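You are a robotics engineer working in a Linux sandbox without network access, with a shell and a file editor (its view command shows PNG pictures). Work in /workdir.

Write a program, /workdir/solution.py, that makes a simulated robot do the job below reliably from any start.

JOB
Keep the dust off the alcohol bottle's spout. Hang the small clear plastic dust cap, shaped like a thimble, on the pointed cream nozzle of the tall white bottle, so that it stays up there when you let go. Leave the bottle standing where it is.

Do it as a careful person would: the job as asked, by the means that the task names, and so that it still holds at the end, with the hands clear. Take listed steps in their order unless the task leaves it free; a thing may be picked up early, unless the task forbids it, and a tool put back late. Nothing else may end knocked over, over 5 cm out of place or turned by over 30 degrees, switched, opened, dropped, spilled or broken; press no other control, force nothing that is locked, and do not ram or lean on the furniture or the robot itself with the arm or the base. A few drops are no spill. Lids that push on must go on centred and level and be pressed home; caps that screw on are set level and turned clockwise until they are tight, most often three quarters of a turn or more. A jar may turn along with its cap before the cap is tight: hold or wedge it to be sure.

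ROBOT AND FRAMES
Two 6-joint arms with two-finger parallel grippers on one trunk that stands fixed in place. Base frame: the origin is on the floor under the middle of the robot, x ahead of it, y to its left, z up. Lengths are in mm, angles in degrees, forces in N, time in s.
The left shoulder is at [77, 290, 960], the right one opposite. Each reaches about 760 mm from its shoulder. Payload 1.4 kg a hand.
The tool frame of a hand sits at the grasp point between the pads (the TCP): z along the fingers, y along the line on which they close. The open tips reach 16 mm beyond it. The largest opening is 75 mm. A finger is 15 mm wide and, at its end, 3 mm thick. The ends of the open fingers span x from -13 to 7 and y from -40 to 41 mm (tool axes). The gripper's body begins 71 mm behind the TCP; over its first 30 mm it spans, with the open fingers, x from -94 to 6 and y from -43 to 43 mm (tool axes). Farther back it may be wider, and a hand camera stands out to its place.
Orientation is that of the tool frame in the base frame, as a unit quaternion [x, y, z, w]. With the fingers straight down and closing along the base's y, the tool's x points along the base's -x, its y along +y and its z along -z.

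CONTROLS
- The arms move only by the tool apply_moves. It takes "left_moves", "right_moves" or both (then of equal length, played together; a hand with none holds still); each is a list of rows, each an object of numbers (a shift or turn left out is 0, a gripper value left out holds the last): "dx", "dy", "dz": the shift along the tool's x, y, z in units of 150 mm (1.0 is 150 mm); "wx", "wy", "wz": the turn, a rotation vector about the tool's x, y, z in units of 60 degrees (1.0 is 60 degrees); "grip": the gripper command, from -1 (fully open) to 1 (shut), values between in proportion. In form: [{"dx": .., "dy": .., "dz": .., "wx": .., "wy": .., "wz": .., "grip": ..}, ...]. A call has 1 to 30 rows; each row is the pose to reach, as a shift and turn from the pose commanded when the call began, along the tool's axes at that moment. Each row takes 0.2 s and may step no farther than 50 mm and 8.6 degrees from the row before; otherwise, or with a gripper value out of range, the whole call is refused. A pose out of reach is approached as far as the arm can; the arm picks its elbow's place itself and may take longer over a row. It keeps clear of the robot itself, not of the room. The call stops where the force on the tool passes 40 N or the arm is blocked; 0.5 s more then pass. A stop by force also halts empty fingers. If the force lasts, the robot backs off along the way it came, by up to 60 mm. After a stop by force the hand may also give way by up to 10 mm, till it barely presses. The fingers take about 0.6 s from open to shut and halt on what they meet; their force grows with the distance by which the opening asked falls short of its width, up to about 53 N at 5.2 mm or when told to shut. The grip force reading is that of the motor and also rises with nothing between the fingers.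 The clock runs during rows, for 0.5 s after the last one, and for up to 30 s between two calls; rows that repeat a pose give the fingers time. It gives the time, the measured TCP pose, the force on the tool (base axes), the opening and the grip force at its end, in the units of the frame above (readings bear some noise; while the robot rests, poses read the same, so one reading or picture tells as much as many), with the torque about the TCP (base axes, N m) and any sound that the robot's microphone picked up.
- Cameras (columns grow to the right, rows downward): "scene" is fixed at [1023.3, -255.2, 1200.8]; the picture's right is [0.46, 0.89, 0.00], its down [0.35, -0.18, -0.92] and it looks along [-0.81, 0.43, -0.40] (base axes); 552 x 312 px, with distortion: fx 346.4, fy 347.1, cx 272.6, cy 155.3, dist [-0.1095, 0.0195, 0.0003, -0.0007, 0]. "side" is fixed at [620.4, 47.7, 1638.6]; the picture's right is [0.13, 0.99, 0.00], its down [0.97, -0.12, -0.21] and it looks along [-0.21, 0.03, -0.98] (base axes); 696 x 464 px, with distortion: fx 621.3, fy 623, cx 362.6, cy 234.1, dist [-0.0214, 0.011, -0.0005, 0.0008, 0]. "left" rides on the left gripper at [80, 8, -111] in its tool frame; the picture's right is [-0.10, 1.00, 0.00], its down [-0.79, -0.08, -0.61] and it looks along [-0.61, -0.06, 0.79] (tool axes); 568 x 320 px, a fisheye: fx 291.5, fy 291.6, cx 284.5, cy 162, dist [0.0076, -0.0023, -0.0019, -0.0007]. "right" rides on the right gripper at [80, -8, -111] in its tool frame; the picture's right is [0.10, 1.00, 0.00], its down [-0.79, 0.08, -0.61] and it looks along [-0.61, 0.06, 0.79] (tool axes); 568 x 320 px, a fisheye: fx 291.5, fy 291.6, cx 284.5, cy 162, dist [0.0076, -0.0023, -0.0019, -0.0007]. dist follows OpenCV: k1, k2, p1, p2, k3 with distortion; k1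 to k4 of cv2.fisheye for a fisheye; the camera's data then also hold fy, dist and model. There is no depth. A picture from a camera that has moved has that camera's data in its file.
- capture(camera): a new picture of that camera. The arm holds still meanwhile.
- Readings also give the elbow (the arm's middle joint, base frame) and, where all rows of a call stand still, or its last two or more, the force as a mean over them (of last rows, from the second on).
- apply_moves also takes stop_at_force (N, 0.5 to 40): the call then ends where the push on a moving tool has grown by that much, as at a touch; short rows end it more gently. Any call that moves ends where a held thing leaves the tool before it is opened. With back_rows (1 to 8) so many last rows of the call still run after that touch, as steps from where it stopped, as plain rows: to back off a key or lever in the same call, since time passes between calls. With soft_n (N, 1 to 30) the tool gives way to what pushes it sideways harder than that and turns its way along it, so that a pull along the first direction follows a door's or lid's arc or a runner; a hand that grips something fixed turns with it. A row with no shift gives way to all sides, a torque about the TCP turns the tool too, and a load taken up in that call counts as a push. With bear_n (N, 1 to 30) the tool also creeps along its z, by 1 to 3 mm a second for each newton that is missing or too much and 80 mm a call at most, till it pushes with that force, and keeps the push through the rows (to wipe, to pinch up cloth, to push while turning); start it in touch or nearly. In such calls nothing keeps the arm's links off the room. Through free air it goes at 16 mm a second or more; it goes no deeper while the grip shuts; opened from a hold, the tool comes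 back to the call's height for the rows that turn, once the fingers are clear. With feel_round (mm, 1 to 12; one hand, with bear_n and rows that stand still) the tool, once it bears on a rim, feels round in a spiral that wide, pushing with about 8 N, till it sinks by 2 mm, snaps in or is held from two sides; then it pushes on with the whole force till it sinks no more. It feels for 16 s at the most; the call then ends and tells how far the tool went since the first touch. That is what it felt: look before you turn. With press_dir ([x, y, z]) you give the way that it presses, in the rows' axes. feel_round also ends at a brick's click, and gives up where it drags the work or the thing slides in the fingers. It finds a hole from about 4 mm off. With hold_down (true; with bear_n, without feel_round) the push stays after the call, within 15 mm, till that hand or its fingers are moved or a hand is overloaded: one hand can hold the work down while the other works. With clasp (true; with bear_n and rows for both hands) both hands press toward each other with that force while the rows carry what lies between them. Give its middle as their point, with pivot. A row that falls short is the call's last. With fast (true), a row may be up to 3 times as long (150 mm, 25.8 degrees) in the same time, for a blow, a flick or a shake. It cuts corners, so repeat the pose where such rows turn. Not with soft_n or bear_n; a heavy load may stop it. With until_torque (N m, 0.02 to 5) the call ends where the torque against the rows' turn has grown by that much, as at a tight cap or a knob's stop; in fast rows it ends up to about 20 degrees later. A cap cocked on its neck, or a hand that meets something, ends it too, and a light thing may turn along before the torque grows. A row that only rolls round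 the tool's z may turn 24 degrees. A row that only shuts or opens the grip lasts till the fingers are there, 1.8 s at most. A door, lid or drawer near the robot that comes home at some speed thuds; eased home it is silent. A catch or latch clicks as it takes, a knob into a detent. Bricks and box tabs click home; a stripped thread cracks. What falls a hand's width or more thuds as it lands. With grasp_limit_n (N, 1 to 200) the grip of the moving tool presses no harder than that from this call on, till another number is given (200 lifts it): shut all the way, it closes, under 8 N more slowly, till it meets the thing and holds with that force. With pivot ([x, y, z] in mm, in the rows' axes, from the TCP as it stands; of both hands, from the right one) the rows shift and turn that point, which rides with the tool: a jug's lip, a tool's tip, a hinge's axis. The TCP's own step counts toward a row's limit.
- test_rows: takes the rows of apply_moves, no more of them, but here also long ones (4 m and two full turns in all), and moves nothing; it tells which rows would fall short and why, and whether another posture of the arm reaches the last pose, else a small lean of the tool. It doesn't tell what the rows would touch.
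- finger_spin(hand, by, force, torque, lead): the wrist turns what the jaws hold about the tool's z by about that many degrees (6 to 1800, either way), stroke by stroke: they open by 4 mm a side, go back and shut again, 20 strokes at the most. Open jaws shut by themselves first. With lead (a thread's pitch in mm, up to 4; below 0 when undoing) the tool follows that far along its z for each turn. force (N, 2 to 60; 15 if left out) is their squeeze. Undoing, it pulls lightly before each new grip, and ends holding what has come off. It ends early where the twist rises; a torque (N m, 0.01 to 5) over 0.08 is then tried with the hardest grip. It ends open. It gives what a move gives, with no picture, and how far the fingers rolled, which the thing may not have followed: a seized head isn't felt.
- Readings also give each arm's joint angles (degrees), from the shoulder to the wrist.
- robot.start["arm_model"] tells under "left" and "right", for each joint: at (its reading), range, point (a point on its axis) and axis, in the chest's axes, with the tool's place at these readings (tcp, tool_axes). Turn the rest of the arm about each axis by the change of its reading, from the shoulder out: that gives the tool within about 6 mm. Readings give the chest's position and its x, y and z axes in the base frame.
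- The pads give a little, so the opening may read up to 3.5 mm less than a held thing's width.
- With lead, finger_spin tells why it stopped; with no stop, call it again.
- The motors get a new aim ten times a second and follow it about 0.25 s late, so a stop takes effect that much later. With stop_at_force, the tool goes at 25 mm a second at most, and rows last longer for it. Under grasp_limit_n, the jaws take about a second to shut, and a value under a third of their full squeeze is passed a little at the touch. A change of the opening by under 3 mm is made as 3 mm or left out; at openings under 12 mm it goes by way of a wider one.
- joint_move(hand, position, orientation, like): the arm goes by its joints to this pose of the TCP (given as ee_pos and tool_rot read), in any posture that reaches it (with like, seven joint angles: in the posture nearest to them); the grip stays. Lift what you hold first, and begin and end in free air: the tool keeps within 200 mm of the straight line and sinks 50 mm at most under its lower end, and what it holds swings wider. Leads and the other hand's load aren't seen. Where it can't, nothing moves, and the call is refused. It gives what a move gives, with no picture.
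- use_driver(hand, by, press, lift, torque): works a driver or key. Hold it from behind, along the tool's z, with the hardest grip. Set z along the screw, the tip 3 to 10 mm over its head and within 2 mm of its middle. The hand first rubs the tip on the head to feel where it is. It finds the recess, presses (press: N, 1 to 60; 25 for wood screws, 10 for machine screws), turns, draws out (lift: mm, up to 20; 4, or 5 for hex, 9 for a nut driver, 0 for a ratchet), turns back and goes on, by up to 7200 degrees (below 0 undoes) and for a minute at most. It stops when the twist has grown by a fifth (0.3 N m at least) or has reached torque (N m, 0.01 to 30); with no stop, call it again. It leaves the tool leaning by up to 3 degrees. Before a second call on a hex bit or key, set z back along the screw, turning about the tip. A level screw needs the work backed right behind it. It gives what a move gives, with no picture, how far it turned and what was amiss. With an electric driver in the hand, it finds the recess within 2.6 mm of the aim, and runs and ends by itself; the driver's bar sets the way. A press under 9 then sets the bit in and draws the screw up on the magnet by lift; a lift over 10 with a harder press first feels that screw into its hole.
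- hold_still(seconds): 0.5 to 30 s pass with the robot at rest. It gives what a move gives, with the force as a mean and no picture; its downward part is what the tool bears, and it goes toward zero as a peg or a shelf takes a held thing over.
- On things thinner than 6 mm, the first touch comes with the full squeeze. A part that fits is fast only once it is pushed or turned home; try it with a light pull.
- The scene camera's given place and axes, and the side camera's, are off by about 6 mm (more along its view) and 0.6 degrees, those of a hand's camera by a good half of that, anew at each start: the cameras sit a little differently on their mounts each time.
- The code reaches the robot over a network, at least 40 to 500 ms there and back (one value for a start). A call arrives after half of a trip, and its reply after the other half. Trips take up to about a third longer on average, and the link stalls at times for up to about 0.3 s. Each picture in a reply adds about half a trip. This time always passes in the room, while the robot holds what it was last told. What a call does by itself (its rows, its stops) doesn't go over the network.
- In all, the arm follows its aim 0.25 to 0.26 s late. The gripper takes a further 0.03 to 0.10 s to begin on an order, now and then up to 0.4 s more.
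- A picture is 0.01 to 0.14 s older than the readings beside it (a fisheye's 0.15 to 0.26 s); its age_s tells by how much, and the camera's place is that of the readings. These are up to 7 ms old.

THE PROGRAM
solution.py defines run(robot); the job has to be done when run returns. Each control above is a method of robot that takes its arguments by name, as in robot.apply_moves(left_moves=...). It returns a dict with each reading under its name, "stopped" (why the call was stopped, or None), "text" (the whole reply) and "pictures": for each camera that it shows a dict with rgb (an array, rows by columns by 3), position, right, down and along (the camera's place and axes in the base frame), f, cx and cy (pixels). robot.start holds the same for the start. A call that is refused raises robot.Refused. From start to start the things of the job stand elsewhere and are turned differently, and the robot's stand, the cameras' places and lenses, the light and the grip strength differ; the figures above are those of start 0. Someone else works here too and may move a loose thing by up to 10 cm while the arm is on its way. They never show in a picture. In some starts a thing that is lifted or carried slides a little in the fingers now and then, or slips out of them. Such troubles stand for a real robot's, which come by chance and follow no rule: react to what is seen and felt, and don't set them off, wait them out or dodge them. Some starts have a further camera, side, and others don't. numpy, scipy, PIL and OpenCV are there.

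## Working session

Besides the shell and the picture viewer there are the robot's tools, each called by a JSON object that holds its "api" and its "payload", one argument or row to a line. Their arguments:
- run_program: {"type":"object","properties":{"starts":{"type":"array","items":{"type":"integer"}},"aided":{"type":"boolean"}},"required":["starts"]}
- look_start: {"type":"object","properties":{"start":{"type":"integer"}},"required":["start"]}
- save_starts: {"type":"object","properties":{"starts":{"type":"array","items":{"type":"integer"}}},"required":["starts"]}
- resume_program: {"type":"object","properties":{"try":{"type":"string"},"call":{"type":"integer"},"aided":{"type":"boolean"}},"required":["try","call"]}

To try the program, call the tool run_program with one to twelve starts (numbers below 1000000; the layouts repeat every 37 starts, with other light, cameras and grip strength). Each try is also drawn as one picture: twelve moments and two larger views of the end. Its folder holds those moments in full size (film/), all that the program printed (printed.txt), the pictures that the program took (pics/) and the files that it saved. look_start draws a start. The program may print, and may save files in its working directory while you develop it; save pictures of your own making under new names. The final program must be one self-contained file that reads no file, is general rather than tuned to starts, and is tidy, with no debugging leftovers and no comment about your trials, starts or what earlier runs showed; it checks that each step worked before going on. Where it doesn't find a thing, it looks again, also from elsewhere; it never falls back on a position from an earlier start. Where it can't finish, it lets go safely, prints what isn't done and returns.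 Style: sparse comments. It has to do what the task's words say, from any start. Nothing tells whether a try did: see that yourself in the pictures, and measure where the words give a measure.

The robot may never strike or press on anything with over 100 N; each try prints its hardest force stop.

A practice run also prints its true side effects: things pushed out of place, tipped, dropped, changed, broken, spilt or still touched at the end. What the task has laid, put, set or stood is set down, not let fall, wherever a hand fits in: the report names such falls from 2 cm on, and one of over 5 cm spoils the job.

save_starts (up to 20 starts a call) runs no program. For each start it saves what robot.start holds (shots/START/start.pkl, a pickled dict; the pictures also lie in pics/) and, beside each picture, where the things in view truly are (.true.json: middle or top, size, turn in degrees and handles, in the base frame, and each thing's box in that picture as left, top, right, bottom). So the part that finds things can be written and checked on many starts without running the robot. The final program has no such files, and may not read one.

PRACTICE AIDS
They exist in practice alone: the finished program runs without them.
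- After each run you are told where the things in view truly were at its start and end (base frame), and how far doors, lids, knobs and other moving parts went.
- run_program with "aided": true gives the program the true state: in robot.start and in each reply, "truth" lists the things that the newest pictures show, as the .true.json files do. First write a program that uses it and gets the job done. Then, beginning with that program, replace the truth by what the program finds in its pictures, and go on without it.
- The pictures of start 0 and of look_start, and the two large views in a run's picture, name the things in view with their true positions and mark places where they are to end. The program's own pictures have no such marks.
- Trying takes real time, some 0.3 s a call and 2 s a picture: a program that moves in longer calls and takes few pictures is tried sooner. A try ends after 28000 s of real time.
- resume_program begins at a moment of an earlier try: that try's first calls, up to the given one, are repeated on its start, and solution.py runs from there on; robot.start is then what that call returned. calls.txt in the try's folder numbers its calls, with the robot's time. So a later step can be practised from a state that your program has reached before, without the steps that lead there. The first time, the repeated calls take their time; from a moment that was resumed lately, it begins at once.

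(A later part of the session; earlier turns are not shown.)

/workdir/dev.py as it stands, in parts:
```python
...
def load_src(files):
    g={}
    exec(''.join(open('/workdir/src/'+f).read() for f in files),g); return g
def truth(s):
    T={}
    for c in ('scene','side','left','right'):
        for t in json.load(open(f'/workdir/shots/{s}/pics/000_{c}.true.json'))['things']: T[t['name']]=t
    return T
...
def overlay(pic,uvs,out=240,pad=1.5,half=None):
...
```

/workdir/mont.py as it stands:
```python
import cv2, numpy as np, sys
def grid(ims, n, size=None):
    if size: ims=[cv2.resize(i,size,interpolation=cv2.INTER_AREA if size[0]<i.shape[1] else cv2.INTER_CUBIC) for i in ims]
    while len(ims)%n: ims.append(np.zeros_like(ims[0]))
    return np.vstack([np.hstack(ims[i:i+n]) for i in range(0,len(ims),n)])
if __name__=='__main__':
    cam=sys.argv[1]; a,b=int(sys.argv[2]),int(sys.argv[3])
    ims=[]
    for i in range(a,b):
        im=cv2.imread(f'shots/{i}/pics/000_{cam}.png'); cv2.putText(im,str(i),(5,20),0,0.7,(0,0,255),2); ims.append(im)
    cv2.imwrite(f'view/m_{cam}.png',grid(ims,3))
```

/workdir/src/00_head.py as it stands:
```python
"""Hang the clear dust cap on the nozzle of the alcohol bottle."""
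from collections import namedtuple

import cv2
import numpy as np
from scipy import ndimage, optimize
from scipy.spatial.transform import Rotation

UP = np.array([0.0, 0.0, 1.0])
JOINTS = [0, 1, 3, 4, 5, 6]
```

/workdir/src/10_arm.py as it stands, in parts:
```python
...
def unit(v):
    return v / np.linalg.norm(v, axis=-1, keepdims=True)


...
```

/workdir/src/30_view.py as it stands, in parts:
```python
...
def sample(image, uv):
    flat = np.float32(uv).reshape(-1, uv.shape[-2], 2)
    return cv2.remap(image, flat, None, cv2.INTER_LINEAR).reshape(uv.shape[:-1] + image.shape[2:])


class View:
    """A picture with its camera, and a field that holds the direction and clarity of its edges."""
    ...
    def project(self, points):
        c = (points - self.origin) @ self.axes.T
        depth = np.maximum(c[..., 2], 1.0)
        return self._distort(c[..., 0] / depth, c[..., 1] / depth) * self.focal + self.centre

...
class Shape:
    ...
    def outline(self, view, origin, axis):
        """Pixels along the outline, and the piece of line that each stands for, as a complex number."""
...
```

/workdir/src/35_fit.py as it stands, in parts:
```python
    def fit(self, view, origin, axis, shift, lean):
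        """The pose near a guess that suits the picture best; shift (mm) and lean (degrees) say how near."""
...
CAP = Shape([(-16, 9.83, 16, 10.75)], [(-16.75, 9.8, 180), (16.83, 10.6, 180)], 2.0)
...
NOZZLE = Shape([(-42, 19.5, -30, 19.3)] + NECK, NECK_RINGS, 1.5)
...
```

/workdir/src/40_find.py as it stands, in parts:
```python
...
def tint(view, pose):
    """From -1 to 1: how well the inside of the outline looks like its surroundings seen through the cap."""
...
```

```bash
cd /workdir; ls runs | tail -15; cat summ.py sh2.py dev.py; head -70 runs/012_start100/trace.txt | cut -c1-220
```

```text
010_start10
011_start10
011_start21
012_start100
012_start101
012_start102
012_start103
012_start104
012_start105
012_start106
012_start107
012_start108
012_start109
012_start110
012_start111
import sys,glob,re
for d in sorted(glob.glob(f'runs/{sys.argv[1]}_*'),key=lambda s:int(s.split('start')[1])):
    try: L=open(d+'/trace.txt').read().split('\n')
    except Exception: print(d,'no trace'); continue
    steps=''.join({'find_cap':'F','inspect':'i','pick':'P','set_down':'S','hang':'H','is_hung':'V','recover':'!'}.get(l.split()[1],'') for l in L if len(l.split())>1 and '=' not in l)
    tr=[l.strip()[:150] for l in L if 'TROUBLE' in l or '!!' in l or 'Error' in l]
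    print(d[5:],steps,L[-2][:5],*tr,sep=' | ')
# usage: sh2.py [full] run:idx,idx run:idx ...
from dev import *
globals().update(load_src(['00_head.py','10_arm.py','30_view.py','35_fit.py','40_find.py']))
from mont import grid
args=sys.argv[1:]; full=args[0]=='full'; args=args[full:]
ims=[]
for a in args:
    r,ix=a.split(':'); L=pickle.load(open(f'runs/{r}/log.pkl','rb'))
    for i in map(int,ix.split(',')):
        e=L[i]; v=View(e['pic']); uv=[]
        for name,fs in e['fits']:
            for f in fs[:1]: uv.append((NOZZLE if 'nozzle' in name else CAP).outline(v,f[0],f[1])[0])
        if full or not uv:
            im=cv2.resize(e['pic']['rgb'][:,:,::-1],(640,360)); k=np.array([640,360])/v.size
            for u in uv:
                for p in (u*k)[::3]: cv2.circle(im,(int(p[0]),int(p[1])),0,(0,0,255),-1)
            if v.fisheye and e['pic']['down'][2]>0: im=im[::-1,::-1].copy()
            if not full: im=cv2.resize(im,(320,320))
        else: im=overlay(e['pic'],uv,320,1.5)
        cv2.putText(im,f'{r[9:]}:{i}',(4,16),0,0.55,(0,0,255),2); ims.append(im)
cv2.imwrite('view/a.png',grid(ims,min(len(ims),3 if full else 6)))
import pickle,json,glob,sys,time,os
def load_src(files):
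    g={}
    exec(''.join(open('/workdir/src/'+f).read() for f in files),g); return g
def truth(s):
    T={}
    for c in ('scene','side','left','right'):
        for t in json.load(open(f'/workdir/shots/{s}/pics/000_{c}.true.json'))['things']: T[t['name']]=t
    return T
def start(s): return pickle.load(open(f'/workdir/shots/{s}/start.pkl','rb'))
def overlay(pic,uvs,out=240,pad=1.5,half=None):
    import cv2,numpy as np
    a=np.vstack(uvs); c=(a.min(0)+a.max(0))/2; h=half or max((a.max(0)-a.min(0)).max()/2*pad,12); k=out/(2*h)
    M=np.array([[k,0,out/2-k*c[0]],[0,k,out/2-k*c[1]]])
    im=cv2.warpAffine(np.ascontiguousarray(pic['rgb'][:,:,::-1]),M,(out,out),flags=cv2.INTER_CUBIC)
    for uv,col in zip(uvs,[(0,0,255),(0,160,0),(255,0,0)]):
        for p in uv@M[:,:2].T+M[:,2]: cv2.circle(im,(int(p[0]*16),int(p[1]*16)),14,col,-1,cv2.LINE_AA,4)
    if pic['model']=='fisheye' and pic['down'][2]>0: im=im[::-1,::-1].copy()
    return im
    0  [0 side]   T cap ([537.0, -70.0, 761.0], 89, -90.0) bot [521.0, 115.0, 868.0]
    0  bottle_in = Pose([520.5 115.1 863.8] [-0.0, -0.0, 1.0] 0.99)
    0  find_cap 
    0    [1 side]   T cap ([537.0, -70.0, 761.0], 89, -90.0) bot [521.0, 115.0, 868.0]
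    0    [2 scene]   T cap ([537.0, -70.0, 761.0], 89, -90.0) bot [521.0, 115.0, 868.0]
    0    caps_in = Pose([526.3 -66.8 794.8] [1.0, -0.01, 0.06] 1.23) Pose([ 460.6 -404.8  808.4] [-0.82, -0.57, 0.09] 0.88) Pose([630.  227.7 745.2] [-0.08, -0.96, -0.26] 0.86)
    0    caps_in = Pose([559.2 -58.1 776.6] [1.0, 0.02, 0.06] 1.00) Pose([495.1 205.6 776.7] [-0.03, 1.0, 0.09] 0.96) Pose([626.8 230.1 762.7] [0.1, 0.99, 0.02] 0.71)
    0    inspect 
   11      [3 right] [515.0, -78.7, 857.5] 48.0 T cap ([537.0, -70.0, 761.0], 89, -90.0) bot [521.0, 115.0, 868.0]
   11      caps_in = Pose([533.7 -71.5 775.9] [1.0, -0.04, 0.04] 1.23) Pose([641.8 -50.4 782.2] [-0.33, 0.94, 0.01] 0.59) Pose([615.1 -60.9 775.5] [0.37, -0.92, 0.14] 0.55)
   11    inspect = True
   11  [4 side]   T cap ([537.0, -70.0, 761.0], 89, -90.0) bot [521.0, 115.0, 868.0]
   11  bottle_in = Pose([521.2 115.4 861.6] [0.0, 0.0, 1.0] 1.02)
   11  pick 
   16    [5 right] [478.6, -70.1, 825.0] 48.0 T cap ([537.0, -70.0, 761.0], 89, -90.0) bot [521.0, 115.0, 868.0]
   16    caps_in = Pose([523.3 -66.3 772.3] [1.0, -0.02, 0.05] 1.02) Pose([640.  -41.8 759.2] [0.89, 0.41, -0.2] 0.27)
   21      [6 right] [496.1, -66.0, 800.8] 48.0 T cap ([537.0, -70.0, 761.0], 89, -90.0) bot [521.0, 115.0, 868.0]
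   21    track = Pose([525.6 -68.1 769.1] [1.0, -0.02, 0.07] 1.00)
   28      [7 right] [515.4, -67.3, 776.6] 48.0 T cap ([537.0, -70.0, 761.0], 89, -90.0) bot [521.0, 115.0, 868.0]
   28    track = Pose([525.6 -70.2 768.7] [1.0, -0.04, 0.05] 0.86)
   33  [8 side]   T cap ([499.0, -72.0, 814.0], 89, -87.0) bot [521.0, 115.0, 868.0]
   33  bottle_in = Pose([521.7 115.6 860.4] [0.0, 0.0, 1.0] 1.03)
   33  [9 right] [474.7, -65.3, 829.2] 19.8 T cap ([498.0, -72.0, 813.0], 89, -88.0) bot [521.0, 115.0, 868.0]
   33  see_held = Pose([485.6 -70.  818.4] [0.99, 0.01, -0.15] 0.77)
   33  set_down Plan(0.96 right [500.7 -78.4 779.4] h-82 t-33)
   52  [10 side]   T cap ([503.0, -82.0, 767.0], 180, -173.0) bot [521.0, 115.0, 868.0]
   52  bottle_in = Pose([521.2 115.5 861.4] [0.0, 0.0, 1.0] 1.02)
   52  pick 
   60    [11 right] [457.4, -88.1, 845.9] 48.0 T cap ([503.0, -82.0, 767.0], 180, -173.0) bot [521.0, 115.0, 868.0]
   60    caps_in = Pose([494.6 -82.2 778. ] [0.01, 0.05, -1.0] 1.39) Pose([629.  -46.  760.8] [0.64, 0.74, -0.21] 0.34)
   64      [12 right] [474.9, -93.3, 809.6] 48.0 T cap ([503.0, -82.0, 767.0], 180, -173.0) bot [521.0, 115.0, 868.0]
   64    track = Pose([495.7 -84.6 776.8] [0.01, 0.05, -1.0] 1.05)
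   68      [13 right] [489.9, -87.7, 786.0] 48.0 T cap ([503.0, -82.0, 767.0], 180, -173.0) bot [521.0, 115.0, 868.0]
   68    track = Pose([496.  -85.  775.9] [0.01, 0.05, -1.0] 0.88)
   74  [14 side]   T cap ([473.0, -100.0, 821.0], 179, -173.0) bot [521.0, 115.0, 868.0]
   74  bottle_in = Pose([520.2 115.2 864.5] [-0.0, 0.0, 1.0] 1.01)
   74  [15 right] [458.5, -104.9, 840.3] 19.8 T cap ([472.0, -100.0, 821.0], 179, -173.0) bot [521.0, 115.0, 868.0]
   74  see_held = Pose([ 466.1 -104.8  829.4] [0.0, 0.04, -1.0] 0.76)
   74  hang 
   77      [16 right] [457.8, 62.0, 951.9] 19.8 T cap ([472.0, 67.0, 932.0], 178, -159.0) bot [521.0, 115.0, 868.0]
   77    face_nozzle = view Pose([520.2 120.5 871.9] [0.07, 0.01, 1.0] 0.83)
   77    see_held = Pose([467.5  65.6 939.9] [-0.13, -0.11, -0.99] 0.86)
   82    [17 right] [497.2, 103.7, 941.1] 19.8 T cap ([511.0, 109.0, 919.0], 177, -159.0) bot [521.0, 115.0, 868.0]
   82    see_held = Pose([506.7 107.1 928.8] [-0.14, -0.12, -0.98] 0.88)
   82    see_nozzle = Pose([521.  120.3 870.5] [0.03, -0.03, 1.0] 0.90)
   92    [18 right] [513.5, 120.1, 935.4] 19.8 T cap ([527.0, 126.0, 913.0], 177, -159.0) bot [521.0, 115.0, 868.0]
   92    see_held = Pose([522.9 123.7 923.2] [-0.14, -0.12, -0.98] 0.86)
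   92    see_nozzle = Pose([519.8 119.6 870.9] [0.02, -0.05, 1.0] 0.84)
   95    [19 right] [514.0, 120.4, 915.4] 19.8 T cap ([527.0, 126.0, 893.0], 177, -159.0) bot [520.0, 112.0, 869.0]
   95    see_held = Pose([523.7 124.3 903.9] [-0.09, -0.07, -0.99] 0.70)
   95    see_nozzle = Pose([518.  115.1 872.2] [0.02, -0.06, 1.0] 0.87)
   97    [20 right] [514.7, 121.8, 902.2] 19.8 T cap ([529.0, 127.0, 880.0], 177, -159.0) bot [519.0, 111.0, 869.0]
   97    see_held = Pose([525.3 125.3 890.5] [-0.06, -0.04, -1.0] 0.69)
   97    see_nozzle = Pose([517.1 111.7 872.5] [0.01, -0.08, 1.0] 0.92)
   97    TROUBLE the cap did not go onto the nozzle
   97  recover 
   99  [21 side]   T cap ([529.0, 128.0, 943.0], 177, -159.0) bot [521.0, 115.0, 868.0]
   99  bottle_in = Pose([373.3 358.6 854.6] [-0.02, 0.02, 1.0] 0.51)
   99  [22 scene]   T cap ([529.0, 128.0, 943.0], 177, -159.0) bot [521.0, 115.0, 868.0]
   99  bottle_in = Pose([514.  120.  857.5] [-0.01, -0.01, 1.0] 0.97)
   99  [23 right] [514.8, 121.9, 964.5] 19.8 T cap ([529.0, 128.0, 943.0], 177, -159.0) bot [521.0, 115.0, 868.0]
   99  see_held = Pose([525.3 125.9 953.4] [-0.03, -0.02, -1.0] 0.87)
   99  hang 
  104      [24 right] [453.3, 66.3, 943.6] 19.8 T cap ([468.0, 71.0, 919.0], 177, -160.0) bot [521.0, 115.0, 868.0]
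  104    face_nozzle = view Pose([519.2 119.8 873.4] [0.06, -0.0, 1.0] 0.82)
  104    see_held = Pose([463.3  71.1 929.6] [-0.01, 0.01, -1.0] 0.84)
  108    [25 right] [495.9, 100.0, 946.0] 19.8 T cap ([510.0, 106.0, 921.0], 174, -160.0) bot [521.0, 115.0, 868.0]
  108    see_held = Pose([506.  104.7 931.8] [-0.01, -0.0, -1.0] 0.85)
  108    see_nozzle = Pose([521.5 121.5 869.8] [0.04, -0.04, 1.0] 0.80)
  112    [26 right] [509.3, 113.4, 935.1] 19.8 T cap ([523.0, 119.0, 910.0], 174, -160.0) bot [521.0, 115.0, 868.0]
```

```bash
cd /workdir; export OMP_NUM_THREADS=1; python summ.py 012 | cut -c1-330; python sh2.py 012_start100:15,16,17,18,19,20,23,24,25,26,27,28
```

```text
012_start100 | FiPSPH!HVFiiiii!Fiiiii!Fiii!Fiii!Fii!F!F!Fi!Fi!F!F!F!F!F!F!F!Fi!Fi!F!F!F!F!F! |  1041 | 97    TROUBLE the cap did not go onto the nozzle | 198    TROUBLE the cap is not to be seen | 274    TROUBLE the cap is not to be seen | 328    TROUBLE the cap is not to be seen | 379    TROUBLE the cap is not to be seen | 421 
012_start101 | FiPSPH!HVFiiiii!Fiiiii!Fiiiii!Fi!Fii!Fiii!F!Fi!Fi!Fi!F!F!F!Fi!F!F!Fi!F!F!F!F!F!F! |  1201 | 111    TROUBLE the cap did not go onto the nozzle | 219    TROUBLE the cap is not to be seen | 301    TROUBLE the cap is not to be seen | 377    TROUBLE the cap is not to be seen | 422    TROUBLE the cap is not to be seen |
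012_start102 | FiPSPHV |   110
012_start103 | FiPPPSPHV |   122
012_start104 | FiPPPSPPHVFiP!Fiiiii!Fiiiii!Fiiii!Fii!Fii!Fi!Fii!Fiii!F!Fi!F!F!F!F!F!F!F!F!F! |   982 | 142    TROUBLE the cap is not where it was | 208    TROUBLE the cap is not to be seen | 280    TROUBLE the cap is not to be seen | 344    TROUBLE the cap is not to be seen | 394    TROUBLE the cap is not to be seen | 441    TRO
012_start105 | FiPSPHV |   107
012_start106 | FiPSPH!HVFiiiii!Fiiiii!Fiiii!Fii!Fiii!Fi!F!Fi!Fi!Fi!F!F!Fi!F!F!Fi!F!F!F!F!F!F!F! |  1081 | 100    TROUBLE the cap did not go onto the nozzle | 193    TROUBLE the cap is not to be seen | 269    TROUBLE the cap is not to be seen | 332    TROUBLE the cap is not to be seen | 378    TROUBLE the cap is not to be seen | 
012_start107 | FiPSPSPH!HVFiiiii!FiiiP!FiiiP!FiiiP!FiiP!FiP!FiP!FiiP!Fiii!Fii!Fi!Fi!F!F! |   915 | 168    TROUBLE the cap did not go onto the nozzle | 276    TROUBLE the cap is not to be seen | 332    TROUBLE the cap is out of reach | 394    TROUBLE the cap is out of reach | 454    TROUBLE the cap is out of reach | 508    TROUBL
012_start108 | FiPSPHVFiiiii!Fiiiii!Fiii!Fii!Fi!Fi!Fi!F!Fi!F!Fi!F!F!F!F!Fi!F!F!F!F!F!F!F!F! |  1044 | 158    TROUBLE the cap is not to be seen | 225    TROUBLE the cap is not to be seen | 278    TROUBLE the cap is not to be seen | 329    TROUBLE the cap is not to be seen | 370    TROUBLE the cap is not to be seen | 413    TROUBL
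012_start109 | FiPSPHVFiiiii!FiP!FiP!FiP!FiP!FiP!FiP!FiP!FiP!FiP!FiiP!FiP!Fi |   490 | 210    TROUBLE the cap is not to be seen | 229    TROUBLE the cap is out of reach | 252    TROUBLE the cap is out of reach | 274    TROUBLE the cap is out of reach | 296    TROUBLE the cap is out of reach | 319    TROUBLE the cap is out of rea
012_start110 | FiPSPPSPH!H!H!HV |   241 | 176    TROUBLE the cap did not go onto the nozzle | 198      TROUBLE lost sight of the nozzle | 206      TROUBLE the nozzle is not where it was
012_start111 | FiPSPHVFiiiii!FiPP!Fiiiii!Fiiiii!Fiiii!Fii!Fii!F!Fi!F!F!Fi!Fi!Fi!F!F!F!F!F!F!Fi!F! |  1129 | 191    TROUBLE the cap is not to be seen | 224    TROUBLE the cap is not where it was | 295    TROUBLE the cap is not to be seen | 382    TROUBLE the cap is not to be seen | 442    TROUBLE the cap is not to be seen | 502  
```

View /workdir/view/a.png

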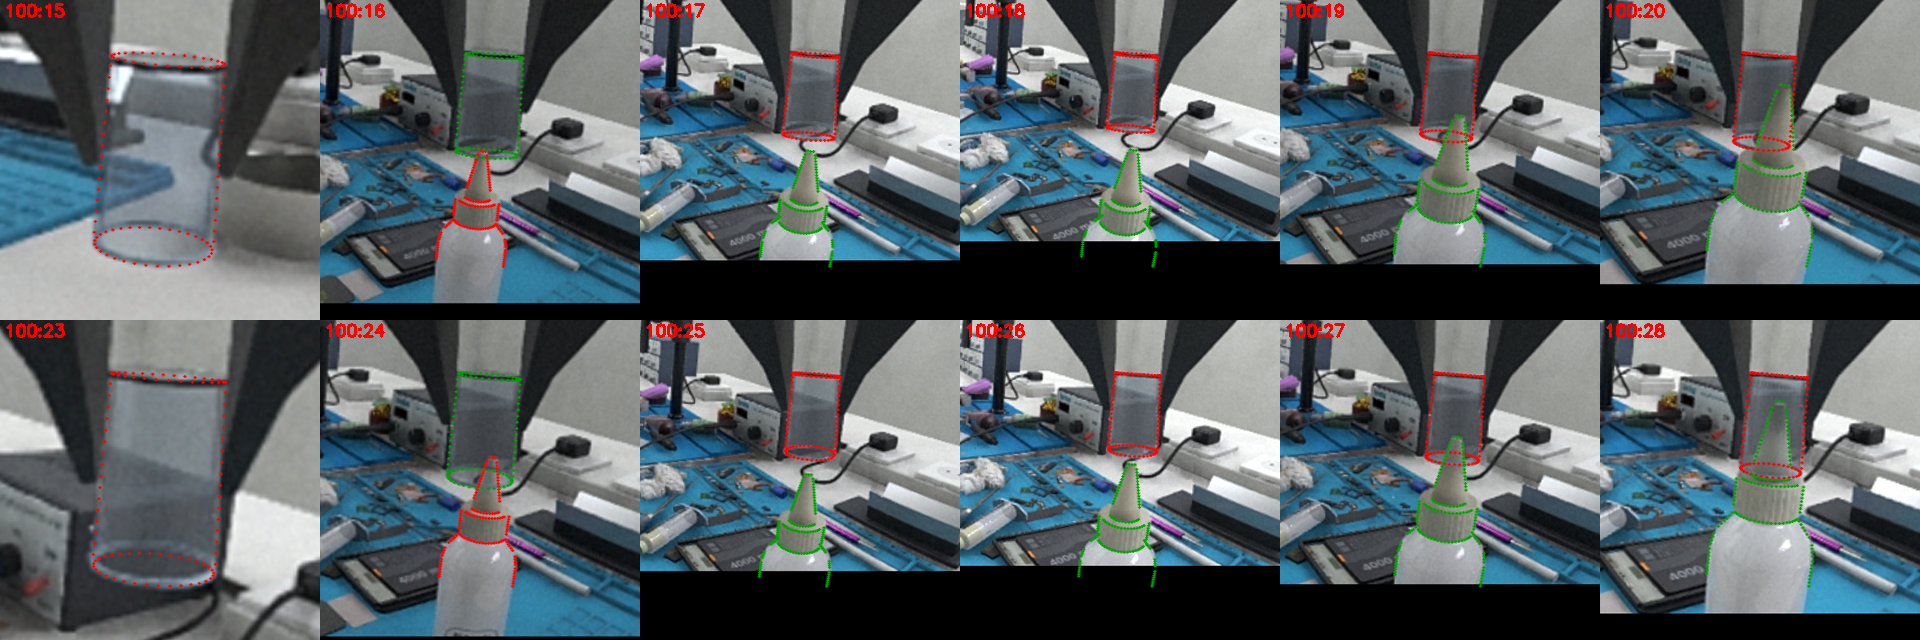

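```bash
cd /workdir; export OMP_NUM_THREADS=1; cat > t_held.py <<'E'
from dev import *
globals().update(load_src(['00_head.py','10_arm.py','30_view.py','35_fit.py','40_find.py']))
np.set_printoptions(precision=1,suppress=True,linewidth=200)
for d in sorted(glob.glob(f'runs/{sys.argv[1]}_*')):
    L=pickle.load(open(d+'/log.pkl','rb')); print(d[5:],end=' ')
    for i,e in enumerate(L):
        for n,fs in e['fits']:
            if n=='see_held':
                s=e['cam']; p=np.array(e['pose'][s+'_ee_pos']); R=Rotation.from_quat(e['pose'][s+'_tool_rot']).as_matrix()
                o=(fs[0][0]-p)@R; a=fs[0][1]@R
                print(f"{i}:({o[0]:.0f},{o[2]:.0f},{np.degrees(np.arctan2(a[0],a[2])):.0f}|{e['cap'] and e['cap']['tilt']})",end=' ')
    print()
E
python t_held.py 012; python - <<'E'
import pickle,glob
for d in sorted(glob.glob('/workdir/runs/012_*')):
    L=pickle.load(open(d+'/log.pkl','rb')); out=[];last=None
    for i,e in enumerate(L):
        if e['bot']:
            b=tuple(e['bot']['centre'])
            if b!=last: out.append(f'{i}:{b}')
            last=b
    c=[(i,e['cap']['centre']) for i,e in enumerate(L[:9]) if e['cap']]
    print(d[-3:],out, c[0],[x for x in c if x[1]!=c[0][1]][:1])
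E
```

```text
012_start100 9:(1,15,-33|89) 15:(3,12,45|179) 16:(2,15,56|178) 17:(2,15,56|177) 18:(2,15,56|177) 19:(1,15,52|177) 20:(1,15,51|177) 23:(1,15,49|177) 24:(3,17,48|177) 25:(4,17,48|174) 26:(3,17,52|174) 27:(3,17,52|174) 28:(4,16,52|174) 
012_start101 9:(-3,18,-45|89) 15:(3,11,44|179) 16:(-1,17,45|175) 17:(-1,17,46|176) 18:(-1,17,46|176) 19:(-1,17,47|176) 20:(-2,17,48|176) 22:(-2,17,48|176) 23:(-2,17,49|177) 24:(-2,18,49|177) 25:(-3,18,50|177) 26:(-3,19,50|177) 27:(-3,19,49|177) 28:(-2,19,50|177) 29:(-3,19,50|177) 
012_start102 9:(-7,23,-44|89) 16:(3,15,47|180) 17:(2,15,47|179) 18:(3,16,47|177) 19:(4,16,45|173) 20:(3,16,45|173) 21:(5,17,47|172) 
012_start103 13:(1,19,-30|89) 20:(5,9,45|180) 21:(3,8,44|179) 22:(3,9,45|179) 23:(3,10,45|179) 24:(2,10,45|179) 25:(3,11,46|178) 
012_start104 13:(2,13,-30|89) 21:(2,11,44|180) 22:(1,11,42|176) 23:(-0,17,50|176) 24:(-1,16,50|176) 25:(-1,16,49|177) 26:(-1,16,50|177) 27:(-1,17,50|178) 
012_start105 9:(1,13,-44|89) 15:(2,12,44|180) 16:(-3,18,49|179) 17:(-3,18,49|178) 18:(-3,18,49|179) 19:(-3,18,46|179) 20:(-2,18,46|179) 
012_start106 9:(-1,12,-44|88) 15:(5,13,51|180) 16:(4,14,52|179) 17:(4,14,51|179) 18:(4,14,52|179) 19:(3,14,52|177) 20:(3,14,52|174) 22:(3,14,52|178) 23:(3,15,52|178) 24:(4,15,52|178) 25:(3,15,52|178) 26:(3,15,52|178) 27:(3,15,52|177) 28:(3,15,52|176) 
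012_start107 9:(0,12,-45|88) 15:(4,13,45|180) 23:(4,11,52|180) 24:(3,11,50|176) 25:(3,11,52|176) 26:(3,11,52|176) 27:(3,11,52|176) 28:(3,11,53|177) 30:(3,11,54|176) 33:(3,12,54|176) 34:(3,12,54|175) 35:(4,12,54|175) 36:(3,11,53|175) 37:(3,11,52|174) 38:(4,11,51|174) 
012_start108 9:(-5,25,-34|89) 15:(1,12,45|180) 16:(-5,22,47|178) 17:(-5,22,48|178) 18:(-5,22,48|178) 19:(-4,22,47|178) 20:(-5,22,47|177) 
012_start109 10:(-2,13,-46|88) 16:(3,11,45|179) 17:(-1,19,47|178) 18:(-2,19,47|177) 19:(-2,19,47|177) 20:(-2,19,49|176) 21:(-2,19,50|177) 
012_start110 9:(-0,12,-44|89) 17:(1,14,-45|89) 23:(2,9,51|179) 24:(2,9,50|179) 25:(2,9,51|179) 26:(3,10,50|179) 27:(3,11,50|176) 29:(3,11,48|179) 30:(3,12,47|179) 31:(2,12,46|179) 32:(2,12,46|179) 34:(2,12,46|179) 39:(2,12,47|179) 40:(2,12,46|180) 41:(2,12,46|180) 42:(3,13,45|179) 43:(2,12,46|178) 44:(2,13,46|179) 
012_start111 9:(-0,12,-44|89) 15:(2,11,46|180) 16:(2,12,46|177) 17:(-3,18,50|177) 18:(-3,18,50|176) 19:(-3,18,50|176) 20:(-3,18,50|175) 
100 ['0:(521.0, 115.0, 868.0)', '19:(520.0, 112.0, 869.0)', '20:(519.0, 111.0, 869.0)', '21:(521.0, 115.0, 868.0)', '28:(522.0, 117.0, 869.0)', '29:(521.0, 115.0, 868.0)'] (0, [537.0, -70.0, 761.0]) [(8, [499.0, -72.0, 814.0])]
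101 ['0:(619.0, 167.0, 868.0)', '20:(631.0, 164.0, 869.0)', '21:(619.0, 167.0, 868.0)', '29:(621.0, 166.0, 869.0)', '30:(619.0, 167.0, 868.0)'] (0, [587.0, -20.0, 761.0]) [(8, [548.0, -23.0, 811.0])]
102 ['0:(615.0, 99.0, 868.0)', '20:(616.0, 98.0, 869.0)', '21:(622.0, 96.0, 869.0)', '22:(615.0, 99.0, 868.0)'] (0, [587.0, -20.0, 761.0]) [(8, [551.0, -20.0, 810.0])]
103 ['0:(568.0, 54.0, 868.0)', '24:(570.0, 55.0, 869.0)', '25:(573.0, 57.0, 869.0)', '26:(568.0, 54.0, 868.0)'] (0, [537.0, -70.0, 761.0]) []
104 ['0:(604.0, 128.0, 868.0)', '26:(608.0, 127.0, 869.0)', '27:(614.0, 125.0, 869.0)', '28:(604.0, 128.0, 868.0)'] (0, [537.0, -70.0, 761.0]) []
105 ['0:(583.0, 97.0, 868.0)', '20:(587.0, 95.0, 869.0)', '21:(583.0, 97.0, 868.0)'] (0, [537.0, -70.0, 761.0]) [(8, [498.0, -72.0, 811.0])]
106 ['0:(579.0, 92.0, 868.0)', '19:(585.0, 96.0, 869.0)', '20:(592.0, 102.0, 870.0)', '21:(579.0, 92.0, 868.0)', '27:(580.0, 93.0, 869.0)', '28:(583.0, 95.0, 869.0)', '29:(579.0, 92.0, 868.0)'] (0, [587.0, -20.0, 761.0]) [(8, [549.0, -20.0, 811.0])]
107 ['0:(650.0, 124.0, 868.0)', '28:(660.0, 121.0, 869.0)', '29:(650.0, 124.0, 868.0)', '38:(654.0, 122.0, 869.0)', '39:(650.0, 124.0, 868.0)'] (0, [587.0, -70.0, 761.0]) [(8, [548.0, -72.0, 812.0])]
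108 ['0:(565.0, 168.0, 868.0)', '20:(566.0, 168.0, 869.0)', '21:(565.0, 168.0, 868.0)'] (0, [537.0, -20.0, 761.0]) [(8, [500.0, -16.0, 813.0])]
109 ['0:(551.0, 107.0, 868.0)'] (0, [587.0, -70.0, 761.0]) []
110 ['0:(673.0, 52.0, 868.0)', '27:(679.0, 49.0, 869.0)', '28:(673.0, 52.0, 868.0)'] (0, [637.0, -70.0, 761.0]) [(8, [599.0, -75.0, 812.0])]
111 ['0:(538.0, 156.0, 868.0)', '20:(543.0, 154.0, 869.0)', '21:(538.0, 156.0, 868.0)'] (0, [587.0, -20.0, 761.0]) [(8, [547.0, -20.0, 810.0])]
```

```bash
cd /workdir; export OMP_NUM_THREADS=1; cat > t_dep.py <<'E'
from dev import *
globals().update(load_src(['00_head.py','10_arm.py','30_view.py','35_fit.py','40_find.py']))
np.set_printoptions(precision=1,suppress=True,linewidth=200)
for d in sorted(glob.glob('runs/011_*')+glob.glob('runs/012_*')):
    L=pickle.load(open(d+'/log.pkl','rb')); pre=None; rows=[]
    for i,e in enumerate(L):
        F=dict(e['fits'])
        if e['cam'] in('side','scene'): continue
        o=np.array(e['pic']['position'])
        if 'track' in F:
            if rows: break
            v=View(e['pic']); f=CAP.fit(v,F['track'][0][0],F['track'][0][1],[1,1,10],2)
            pre=np.linalg.norm(F['track'][0][0]-o),np.linalg.norm(f.origin-o)
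        if 'see_held' in F and ('see_nozzle' in F or 'face_nozzle' in F) and e['cap'] and e['bot']:
            v=View(e['pic']); c=F['see_held'][0]; n=(F.get('see_nozzle') or F['face_nozzle'])[0]
            cf=CAP.fit(v,c[0],c[1],[1,1,10],3); nf=NOZZLE.fit(v,n[0],n[1],[1,1,10],3)
            ray=unit(c[0]-o); D=np.array(e['cap']['centre'])-(np.array(e['bot']['centre'])-6.3*UP)
            rows.append((i,np.linalg.norm(cf.origin-o),(nf.origin+D-o)@ray,np.linalg.norm(nf.origin-o),np.linalg.norm(D)))
    print(d[5:],'pre %.0f %.0f'%pre,'| free',' '.join('%.0f'%r[1] for r in rows),'| by nozzle',' '.join('%.0f(%.0f)'%(r[2],r[4]) for r in rows))
E
python t_dep.py
```

```text
011_start10 pre 143 143 | free 144 145 145 140 141 | by nozzle 146(114) 145(56) 144(53) 144(28) 146(17)
011_start21 pre 144 144 | free 153 156 153 156 152 | by nozzle 156(98) 157(63) 154(50) 155(40) 154(18)
012_start100 pre 145 146 | free 149 148 148 152 154 152 147 148 147 148 | by nozzle 156(98) 157(58) 155(53) 153(34) 152(26) 156(90) 159(61) 156(49) 154(35) 152(18)
012_start101 pre 144 144 | free 152 148 148 151 153 153 155 155 155 154 146 152 | by nozzle 158(91) 156(62) 155(53) 154(44) 152(45) 158(103) 156(63) 152(52) 154(54) 155(42) 153(22) 152(17)
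012_start102 pre 149 150 | free 150 152 153 161 152 | by nozzle 154(105) 151(53) 151(49) 152(37) 152(19)
012_start103 pre 142 141 | free 149 151 151 151 146 | by nozzle 149(98) 147(54) 147(49) 149(33) 148(18)
012_start104 pre 146 146 | free 154 151 156 154 149 152 | by nozzle 155(88) 153(61) 157(54) 154(43) 154(23) 154(18)
012_start105 pre 145 146 | free 155 156 155 153 149 | by nozzle 152(92) 153(64) 152(51) 151(41) 150(18)
012_start106 pre 145 146 | free 155 147 155 154 152 147 155 155 155 156 154 | by nozzle 152(109) 149(58) 149(53) 151(45) 149(44) 154(101) 151(56) 150(51) 152(36) 151(20) 151(18)
012_start107 pre 143 143 | free 144 149 149 149 145 144 142 142 142 143 143 | by nozzle 156(95) 149(58) 150(53) 151(45) 151(45) 157(89) 157(60) 152(51) 153(51) 152(43) 152(20)
012_start108 pre 147 147 | free 157 157 157 157 155 | by nozzle 149(112) 155(66) 153(50) 153(38) 151(17)
012_start109 pre 144 144 | free 153 152 154 152 152 | by nozzle 153(96) 154(66) 153(54) 154(24) 151(18)
012_start110 pre 143 143 | free 151 148 153 154 151 147 153 148 147 149 154 | by nozzle 164(97) 152(54) 151(46) 150(45) 164(105) 154(57) 159(110) 152(59) 153(47) 150(23) 150(18)
012_start111 pre 146 147 | free 153 154 154 154 151 | by nozzle 155(115) 153(52) 151(50) 152(38) 153(18)
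```

```bash
cd /workdir; export OMP_NUM_THREADS=1; cat > t_hung.py <<'E'
from dev import *
globals().update(load_src(['00_head.py','10_arm.py','30_view.py','35_fit.py','40_find.py']))
from mont import grid
np.set_printoptions(precision=2,suppress=True,linewidth=200)
ims=[]
for d in sorted(glob.glob('runs/011_*')+glob.glob('runs/012_*')):
    L=pickle.load(open(d+'/log.pkl','rb'))
    e=[e for e in L if 'is_hung' in e['stack'] and 'face_nozzle' in dict(e['fits'])][0]
    v=View(e['pic']); n=dict(e['fits'])['face_nozzle'][0]
    cap=CAP.fit(v,n[0]+17*n[1],-n[1],[1.2,0.8,1.2],3)
    print(d[5:],'%.2f %.2f'%(cap.score,tint(v,cap)),np.linalg.norm(n[0]-v.origin).round())
    uv=CAP.outline(v,cap.origin,cap.axis)[0]
    im=overlay(e['pic'],[uv[::7]],260,2.0); cv2.putText(im,d[14:],(4,16),0,0.55,(0,0,255),2); ims.append(im)
cv2.imwrite('view/a.png',grid(ims,7))
E
python t_hung.py
```

```text
011_start10 0.60 0.11 239.0
011_start21 0.47 0.16 246.0
012_start100 0.54 -0.02 240.0
012_start101 0.45 -0.01 240.0
012_start102 0.61 0.07 249.0
012_start103 0.47 0.18 244.0
012_start104 0.50 -0.02 246.0
012_start105 0.58 0.19 237.0
012_start106 0.50 -0.03 238.0
012_start107 0.43 -0.01 242.0
012_start108 0.43 0.05 260.0
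012_start109 0.50 -0.01 241.0
012_start110 0.55 0.03 263.0
012_start111 0.39 0.09 259.0
```

View /workdir/view/a.png

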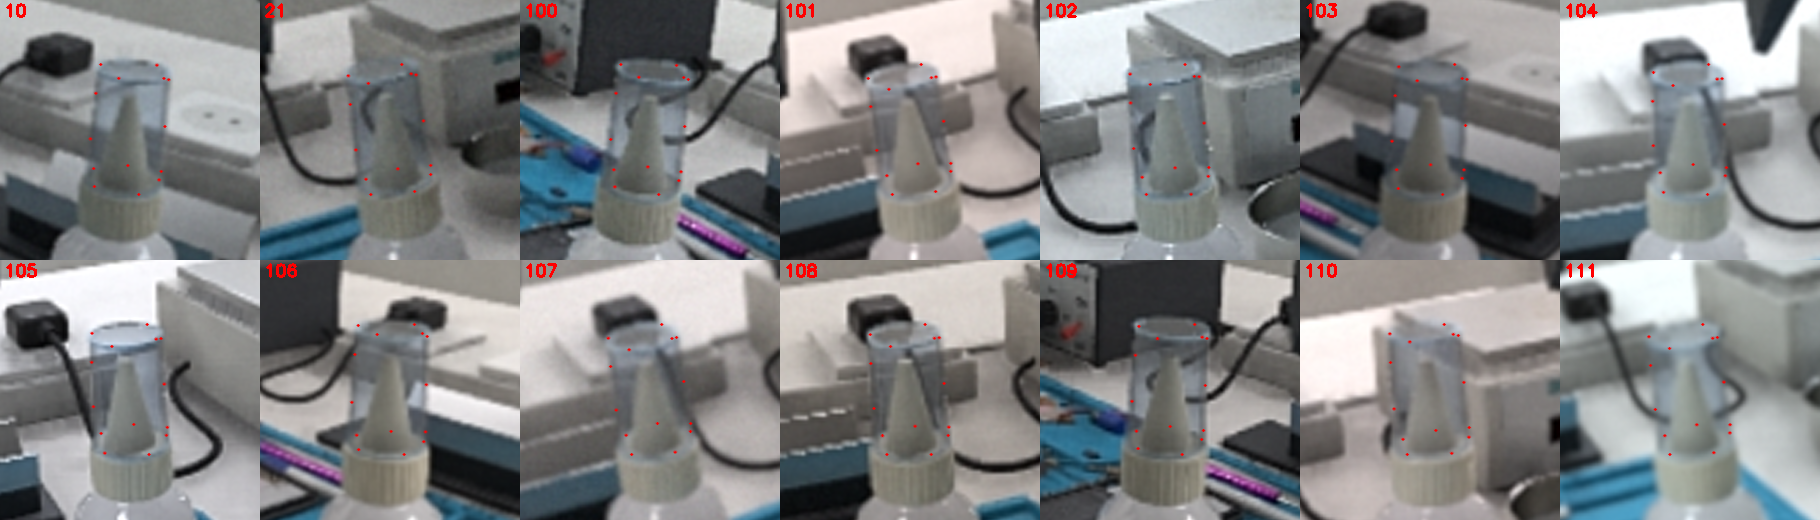

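```bash
cd /workdir; export OMP_NUM_THREADS=1; cat > t_hung2.py <<'E'
from dev import *
globals().update(load_src(['00_head.py','10_arm.py','30_view.py','35_fit.py','40_find.py']))
np.set_printoptions(precision=2,suppress=True,linewidth=200)
def feats(v,n):
    o,a=n[0],n[1]; across=unit(np.cross(a,o-v.origin))
    def col(hs,xs):
        h,x=np.meshgrid(hs,xs); P=o+h.ravel()[:,None]*a+x.ravel()[:,None]*across
        c=sample(v.colour,v.project(P)); return np.log((c[:,2]+.05)/(c[:,0]+.05))
    cone=np.median(col(np.arange(4,16),[-1.5,0,1.5])); collar=np.median(col(np.arange(-14,-7),[-4,-2,0,2,4]))
    inner=col(np.arange(18,32),[-7,7]); outer=col(np.arange(18,32),[-14,14])
    top=np.median(col(np.arange(30,35),[-4,0,4]))-np.median(col(np.arange(41,45),[-4,0,4]))
    cap=CAP.fit(v,o+17.5*a,-a,[1.5,1,2],3)
    return np.array([cone-collar,np.median(inner-outer),top,cap.score])
for d in sorted(glob.glob('runs/011_*')+glob.glob('runs/012_*')):
    L=pickle.load(open(d+'/log.pkl','rb'))
    e=[e for e in L if 'is_hung' in e['stack'] and 'face_nozzle' in dict(e['fits'])][0]
    e2=[e for e in L if 'hang' in e['stack'] and 'see_nozzle' in dict(e['fits'])][0]
    print(d[5:],feats(View(e['pic']),dict(e['fits'])['face_nozzle'][0]),'bare',feats(View(e2['pic']),dict(e2['fits'])['see_nozzle'][0]))
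E
python t_hung2.py
```

```text
011_start10 [0.04 0.12 0.13 0.6 ] bare [-0.03 -0.   -0.01  0.28]
011_start21 [0.07 0.13 0.17 0.48] bare [-0.02 -0.   -0.06  0.28]
012_start100 [0.06 0.11 0.03 0.56] bare [-0.05 -0.   -0.01  0.24]
012_start101 [0.02 0.12 0.09 0.45] bare [-0.06 -0.    0.01  0.27]
012_start102 [0.04 0.13 0.13 0.63] bare [-0.03 -0.01  0.01  0.39]
012_start103 [0.06 0.14 0.09 0.48] bare [-0.02  0.01 -0.03  0.18]
012_start104 [0.04 0.13 0.06 0.5 ] bare [-0.06 -0.    0.02  0.36]
012_start105 [0.02 0.12 0.09 0.6 ] bare [-0.04  0.   -0.03  0.54]
012_start106 [0.08 0.11 0.13 0.51] bare [-0.01 -0.   -0.01  0.32]
012_start107 [0.02 0.12 0.06 0.43] bare [-0.05  0.   -0.05  0.35]
012_start108 [0.04 0.12 0.13 0.44] bare [-0.06  0.01 -0.02  0.26]
012_start109 [0.05 0.11 0.02 0.56] bare [-0.05 -0.01 -0.    0.23]
012_start110 [0.04 0.12 0.13 0.55] bare [-0.03 -0.04  0.01  0.54]
012_start111 [0.06 0.13 0.09 0.39] bare [-0.02  0.02 -0.04  0.34]
```

```bash
cd /workdir; export OMP_NUM_THREADS=1; for s in 104 107 109 111; do echo == $s; grep -B2 "inspect = True" runs/012_start$s/trace.txt | grep -v "inspect =" | grep -v '^--' | paste - - | sed 's/T cap.*caps_in//' | cut -c1-130 | head -5; done
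```

```text
== 104
   11      [3 right] [513.0, -72.2, 855.8] 48.0  = Pose([530.  -70.1 776.4] [1.0, 0.04, 0.06] 1.14) Pose([605.6 -49.4 783.3] [0.32
  136      [35 left] [486.4, 207.7, 861.2] 47.8  = Pose([506.7 196.1 751.5] [-0.07, -0.96, 0.28] 0.96) Pose([459.6 199.3 750.7] [-
== 107
   12      [3 right] [562.7, -80.3, 854.0] 48.0  = Pose([589.6 -62.2 777.7] [1.0, -0.02, 0.09] 1.23) Pose([704.6 -45.9 765.4] [0.2
  332      [62 left] [609.4, 7.5, 868.2] 47.8  = Pose([727.5  91.1 781.5] [-0.09, 1.0, -0.04] 1.08) Pose([848.8  14.8 783.2] [-0.0
  394      [73 left] [604.5, 7.4, 869.7] 47.8  = Pose([729.6  91.  780.3] [-0.09, 1.0, -0.04] 1.09) Pose([716.1  88.3 763.3] [-0.1
  454      [84 left] [611.4, 9.5, 874.2] 47.8  = Pose([735.4  88.4 778.6] [-0.08, 1.0, -0.05] 1.05) Pose([766.3 -83.2 771.5] [-0.2
  508      [94 left] [611.6, 9.2, 867.0] 47.8  = Pose([737.3  88.1 777.5] [-0.08, 1.0, -0.04] 1.04) Pose([716.2  84.5 763.7] [-0.1
== 109
   13      [3 right] [550.2, -83.5, 853.1] 47.9  = Pose([582.  -71.3 782.1] [1.0, 0.0, 0.1] 1.19) Pose([798.7 -26.1 739.3] [0.3, -
  229      [41 left] [626.0, 222.2, 847.6] 47.9  = Pose([804.8 213.7 778.4] [0.07, 1.0, -0.03] 1.11) Pose([685.6 213.9 752.4] [0.0
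  252      [46 left] [626.1, 223.6, 849.8] 47.9  = Pose([789.3 216.3 785.2] [0.07, 1.0, -0.03] 1.06) Pose([685.8 213.5 752.2] [0.0
  274      [51 left] [626.1, 222.7, 848.7] 47.9  = Pose([798.8 214.6 783.4] [0.08, 1.0, -0.04] 1.10) Pose([687.9 213.5 753.2] [0.0
  296      [56 left] [629.1, 223.0, 851.8] 47.9  = Pose([793.1 215.7 784.4] [0.07, 1.0, -0.03] 1.09) Pose([681.4 214.  756. ] [0.0
== 111
   11      [3 right] [543.7, -36.2, 847.8] 48.1  = Pose([586.6 -16.7 767.4] [1.0, 0.01, 0.06] 1.18) Pose([787.2  60.1 738.8] [0.5,
  210      [38 right] [424.8, 171.0, 879.4] 47.6  = Pose([479.4 321.2 769.6] [0.51, 0.75, -0.42] 0.98) Pose([602.6 372.8 757.4] [0
```

```bash
cd /workdir; export OMP_NUM_THREADS=1; python sh2.py 012_start104:3,35 012_start107:62 012_start109:41 012_start111:38,11; cp view/a.png view/b.png; python sh2.py full 012_start104:35 012_start107:62 012_start109:41 012_start111:38,0,2
```

```text
(no output)
```

View /workdir/view/b.png

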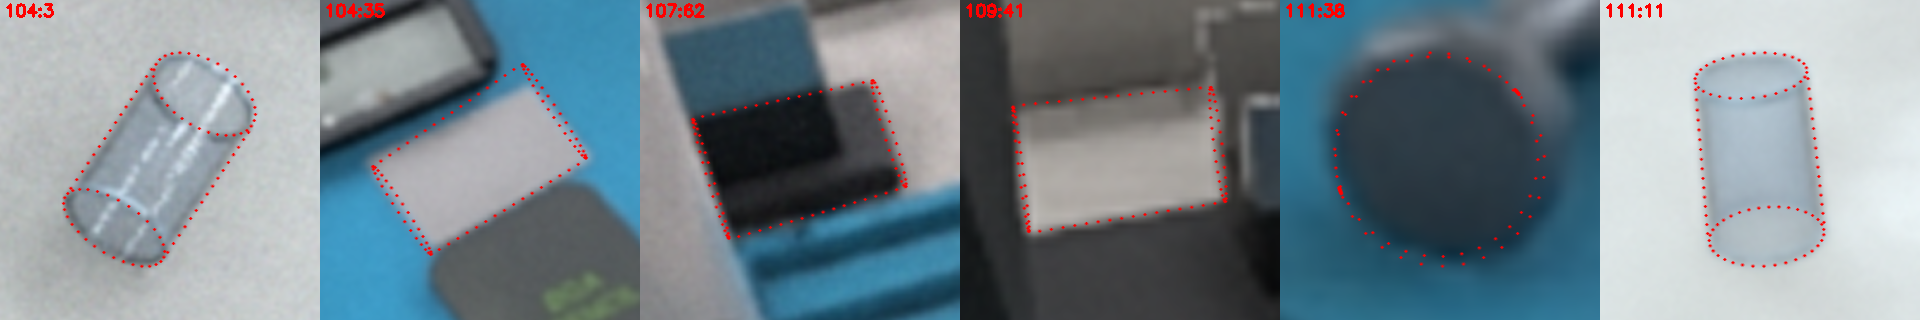

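View /workdir/view/a.png

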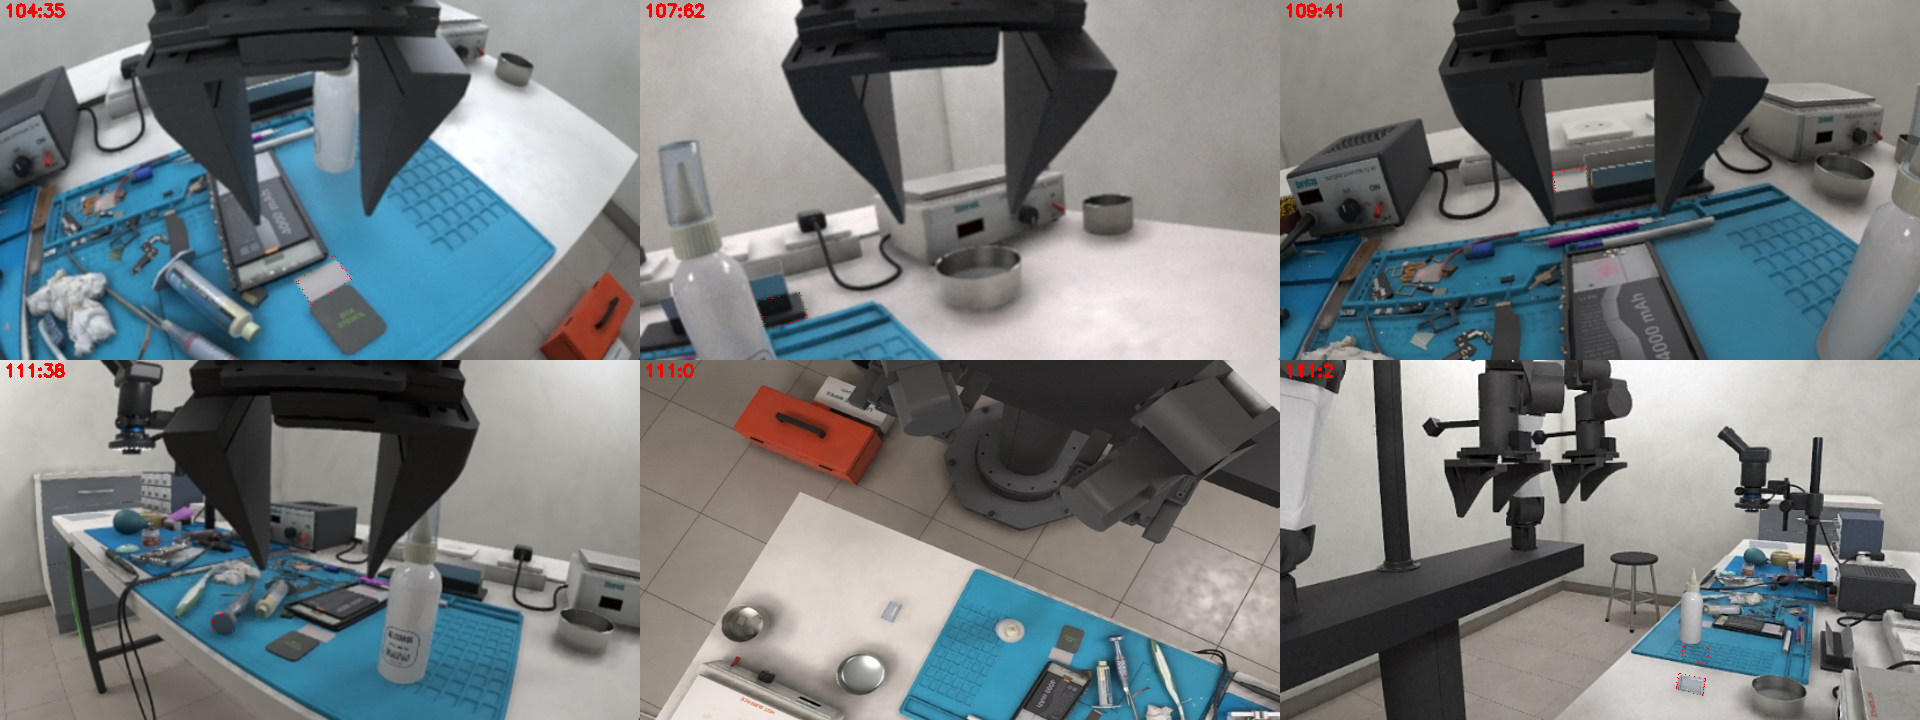

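```bash
cd /workdir; export OMP_NUM_THREADS=1; python -c "
from dev import *
T=truth(0)
for k in T:
    if 'alcohol' in k or 'dust' in k: print(T[k])
"; cat > t_h3.py <<'E'
from dev import *
globals().update(load_src(['00_head.py','10_arm.py','30_view.py','35_fit.py','40_find.py']))
from mont import grid
ims=[]
for r,i0,i1 in (('108',15,17),('105',15,17),('101',15,17),('107',23,25)):
    L=pickle.load(open(f'runs/012_start{r}/log.pkl','rb'))
    for i in (i0-2,i1):
        e=L[i]; v=View(e['pic']); F=dict(e['fits']); c=(F.get('see_held') or F['track'])[0]
        if i==i0-2: d=np.linalg.norm(c[0]-v.origin)
        o=v.origin+unit(c[0]-v.origin)*d
        uv=CAP.outline(v,o,c[1])[0]
        ims.append(overlay(e['pic'],[uv[::3]],470,1.3))
cv2.imwrite('view/a.png',grid(ims[0::2]+ims[1::2],4))
E
python t_h3.py
```

```text
{'name': 'clear dust cap', 'centre': [587.0, -20.0, 761.0], 'size': [22.0, 22.0, 34.0], 'yaw': -90.0, 'tilt': 89, 'foot_top_z': [749.0, 772.0], 'box': [288, 205, 303, 226]}
{'name': 'alcohol bottle cap', 'centre': [538.0, 156.0, 868.0], 'size': [25.0, 24.0, 40.0], 'yaw': -86.0, 'tilt': 0, 'foot_top_z': [848.0, 888.0]}
{'name': 'alcohol bottle', 'centre': [538.0, 156.0, 806.0], 'size': [39.0, 39.0, 106.0], 'yaw': -86.0, 'tilt': 0, 'foot_top_z': [753.0, 859.0]}Traceback (most recent call last):
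  File "/workdir/t_h3.py", line 8, in <module>
    e=L[i]; v=View(e['pic']); F=dict(e['fits']); c=(F.get('see_held') or F['track'])[0]
                                                                         ~^^^^^^^^^
KeyError: 'track'
```

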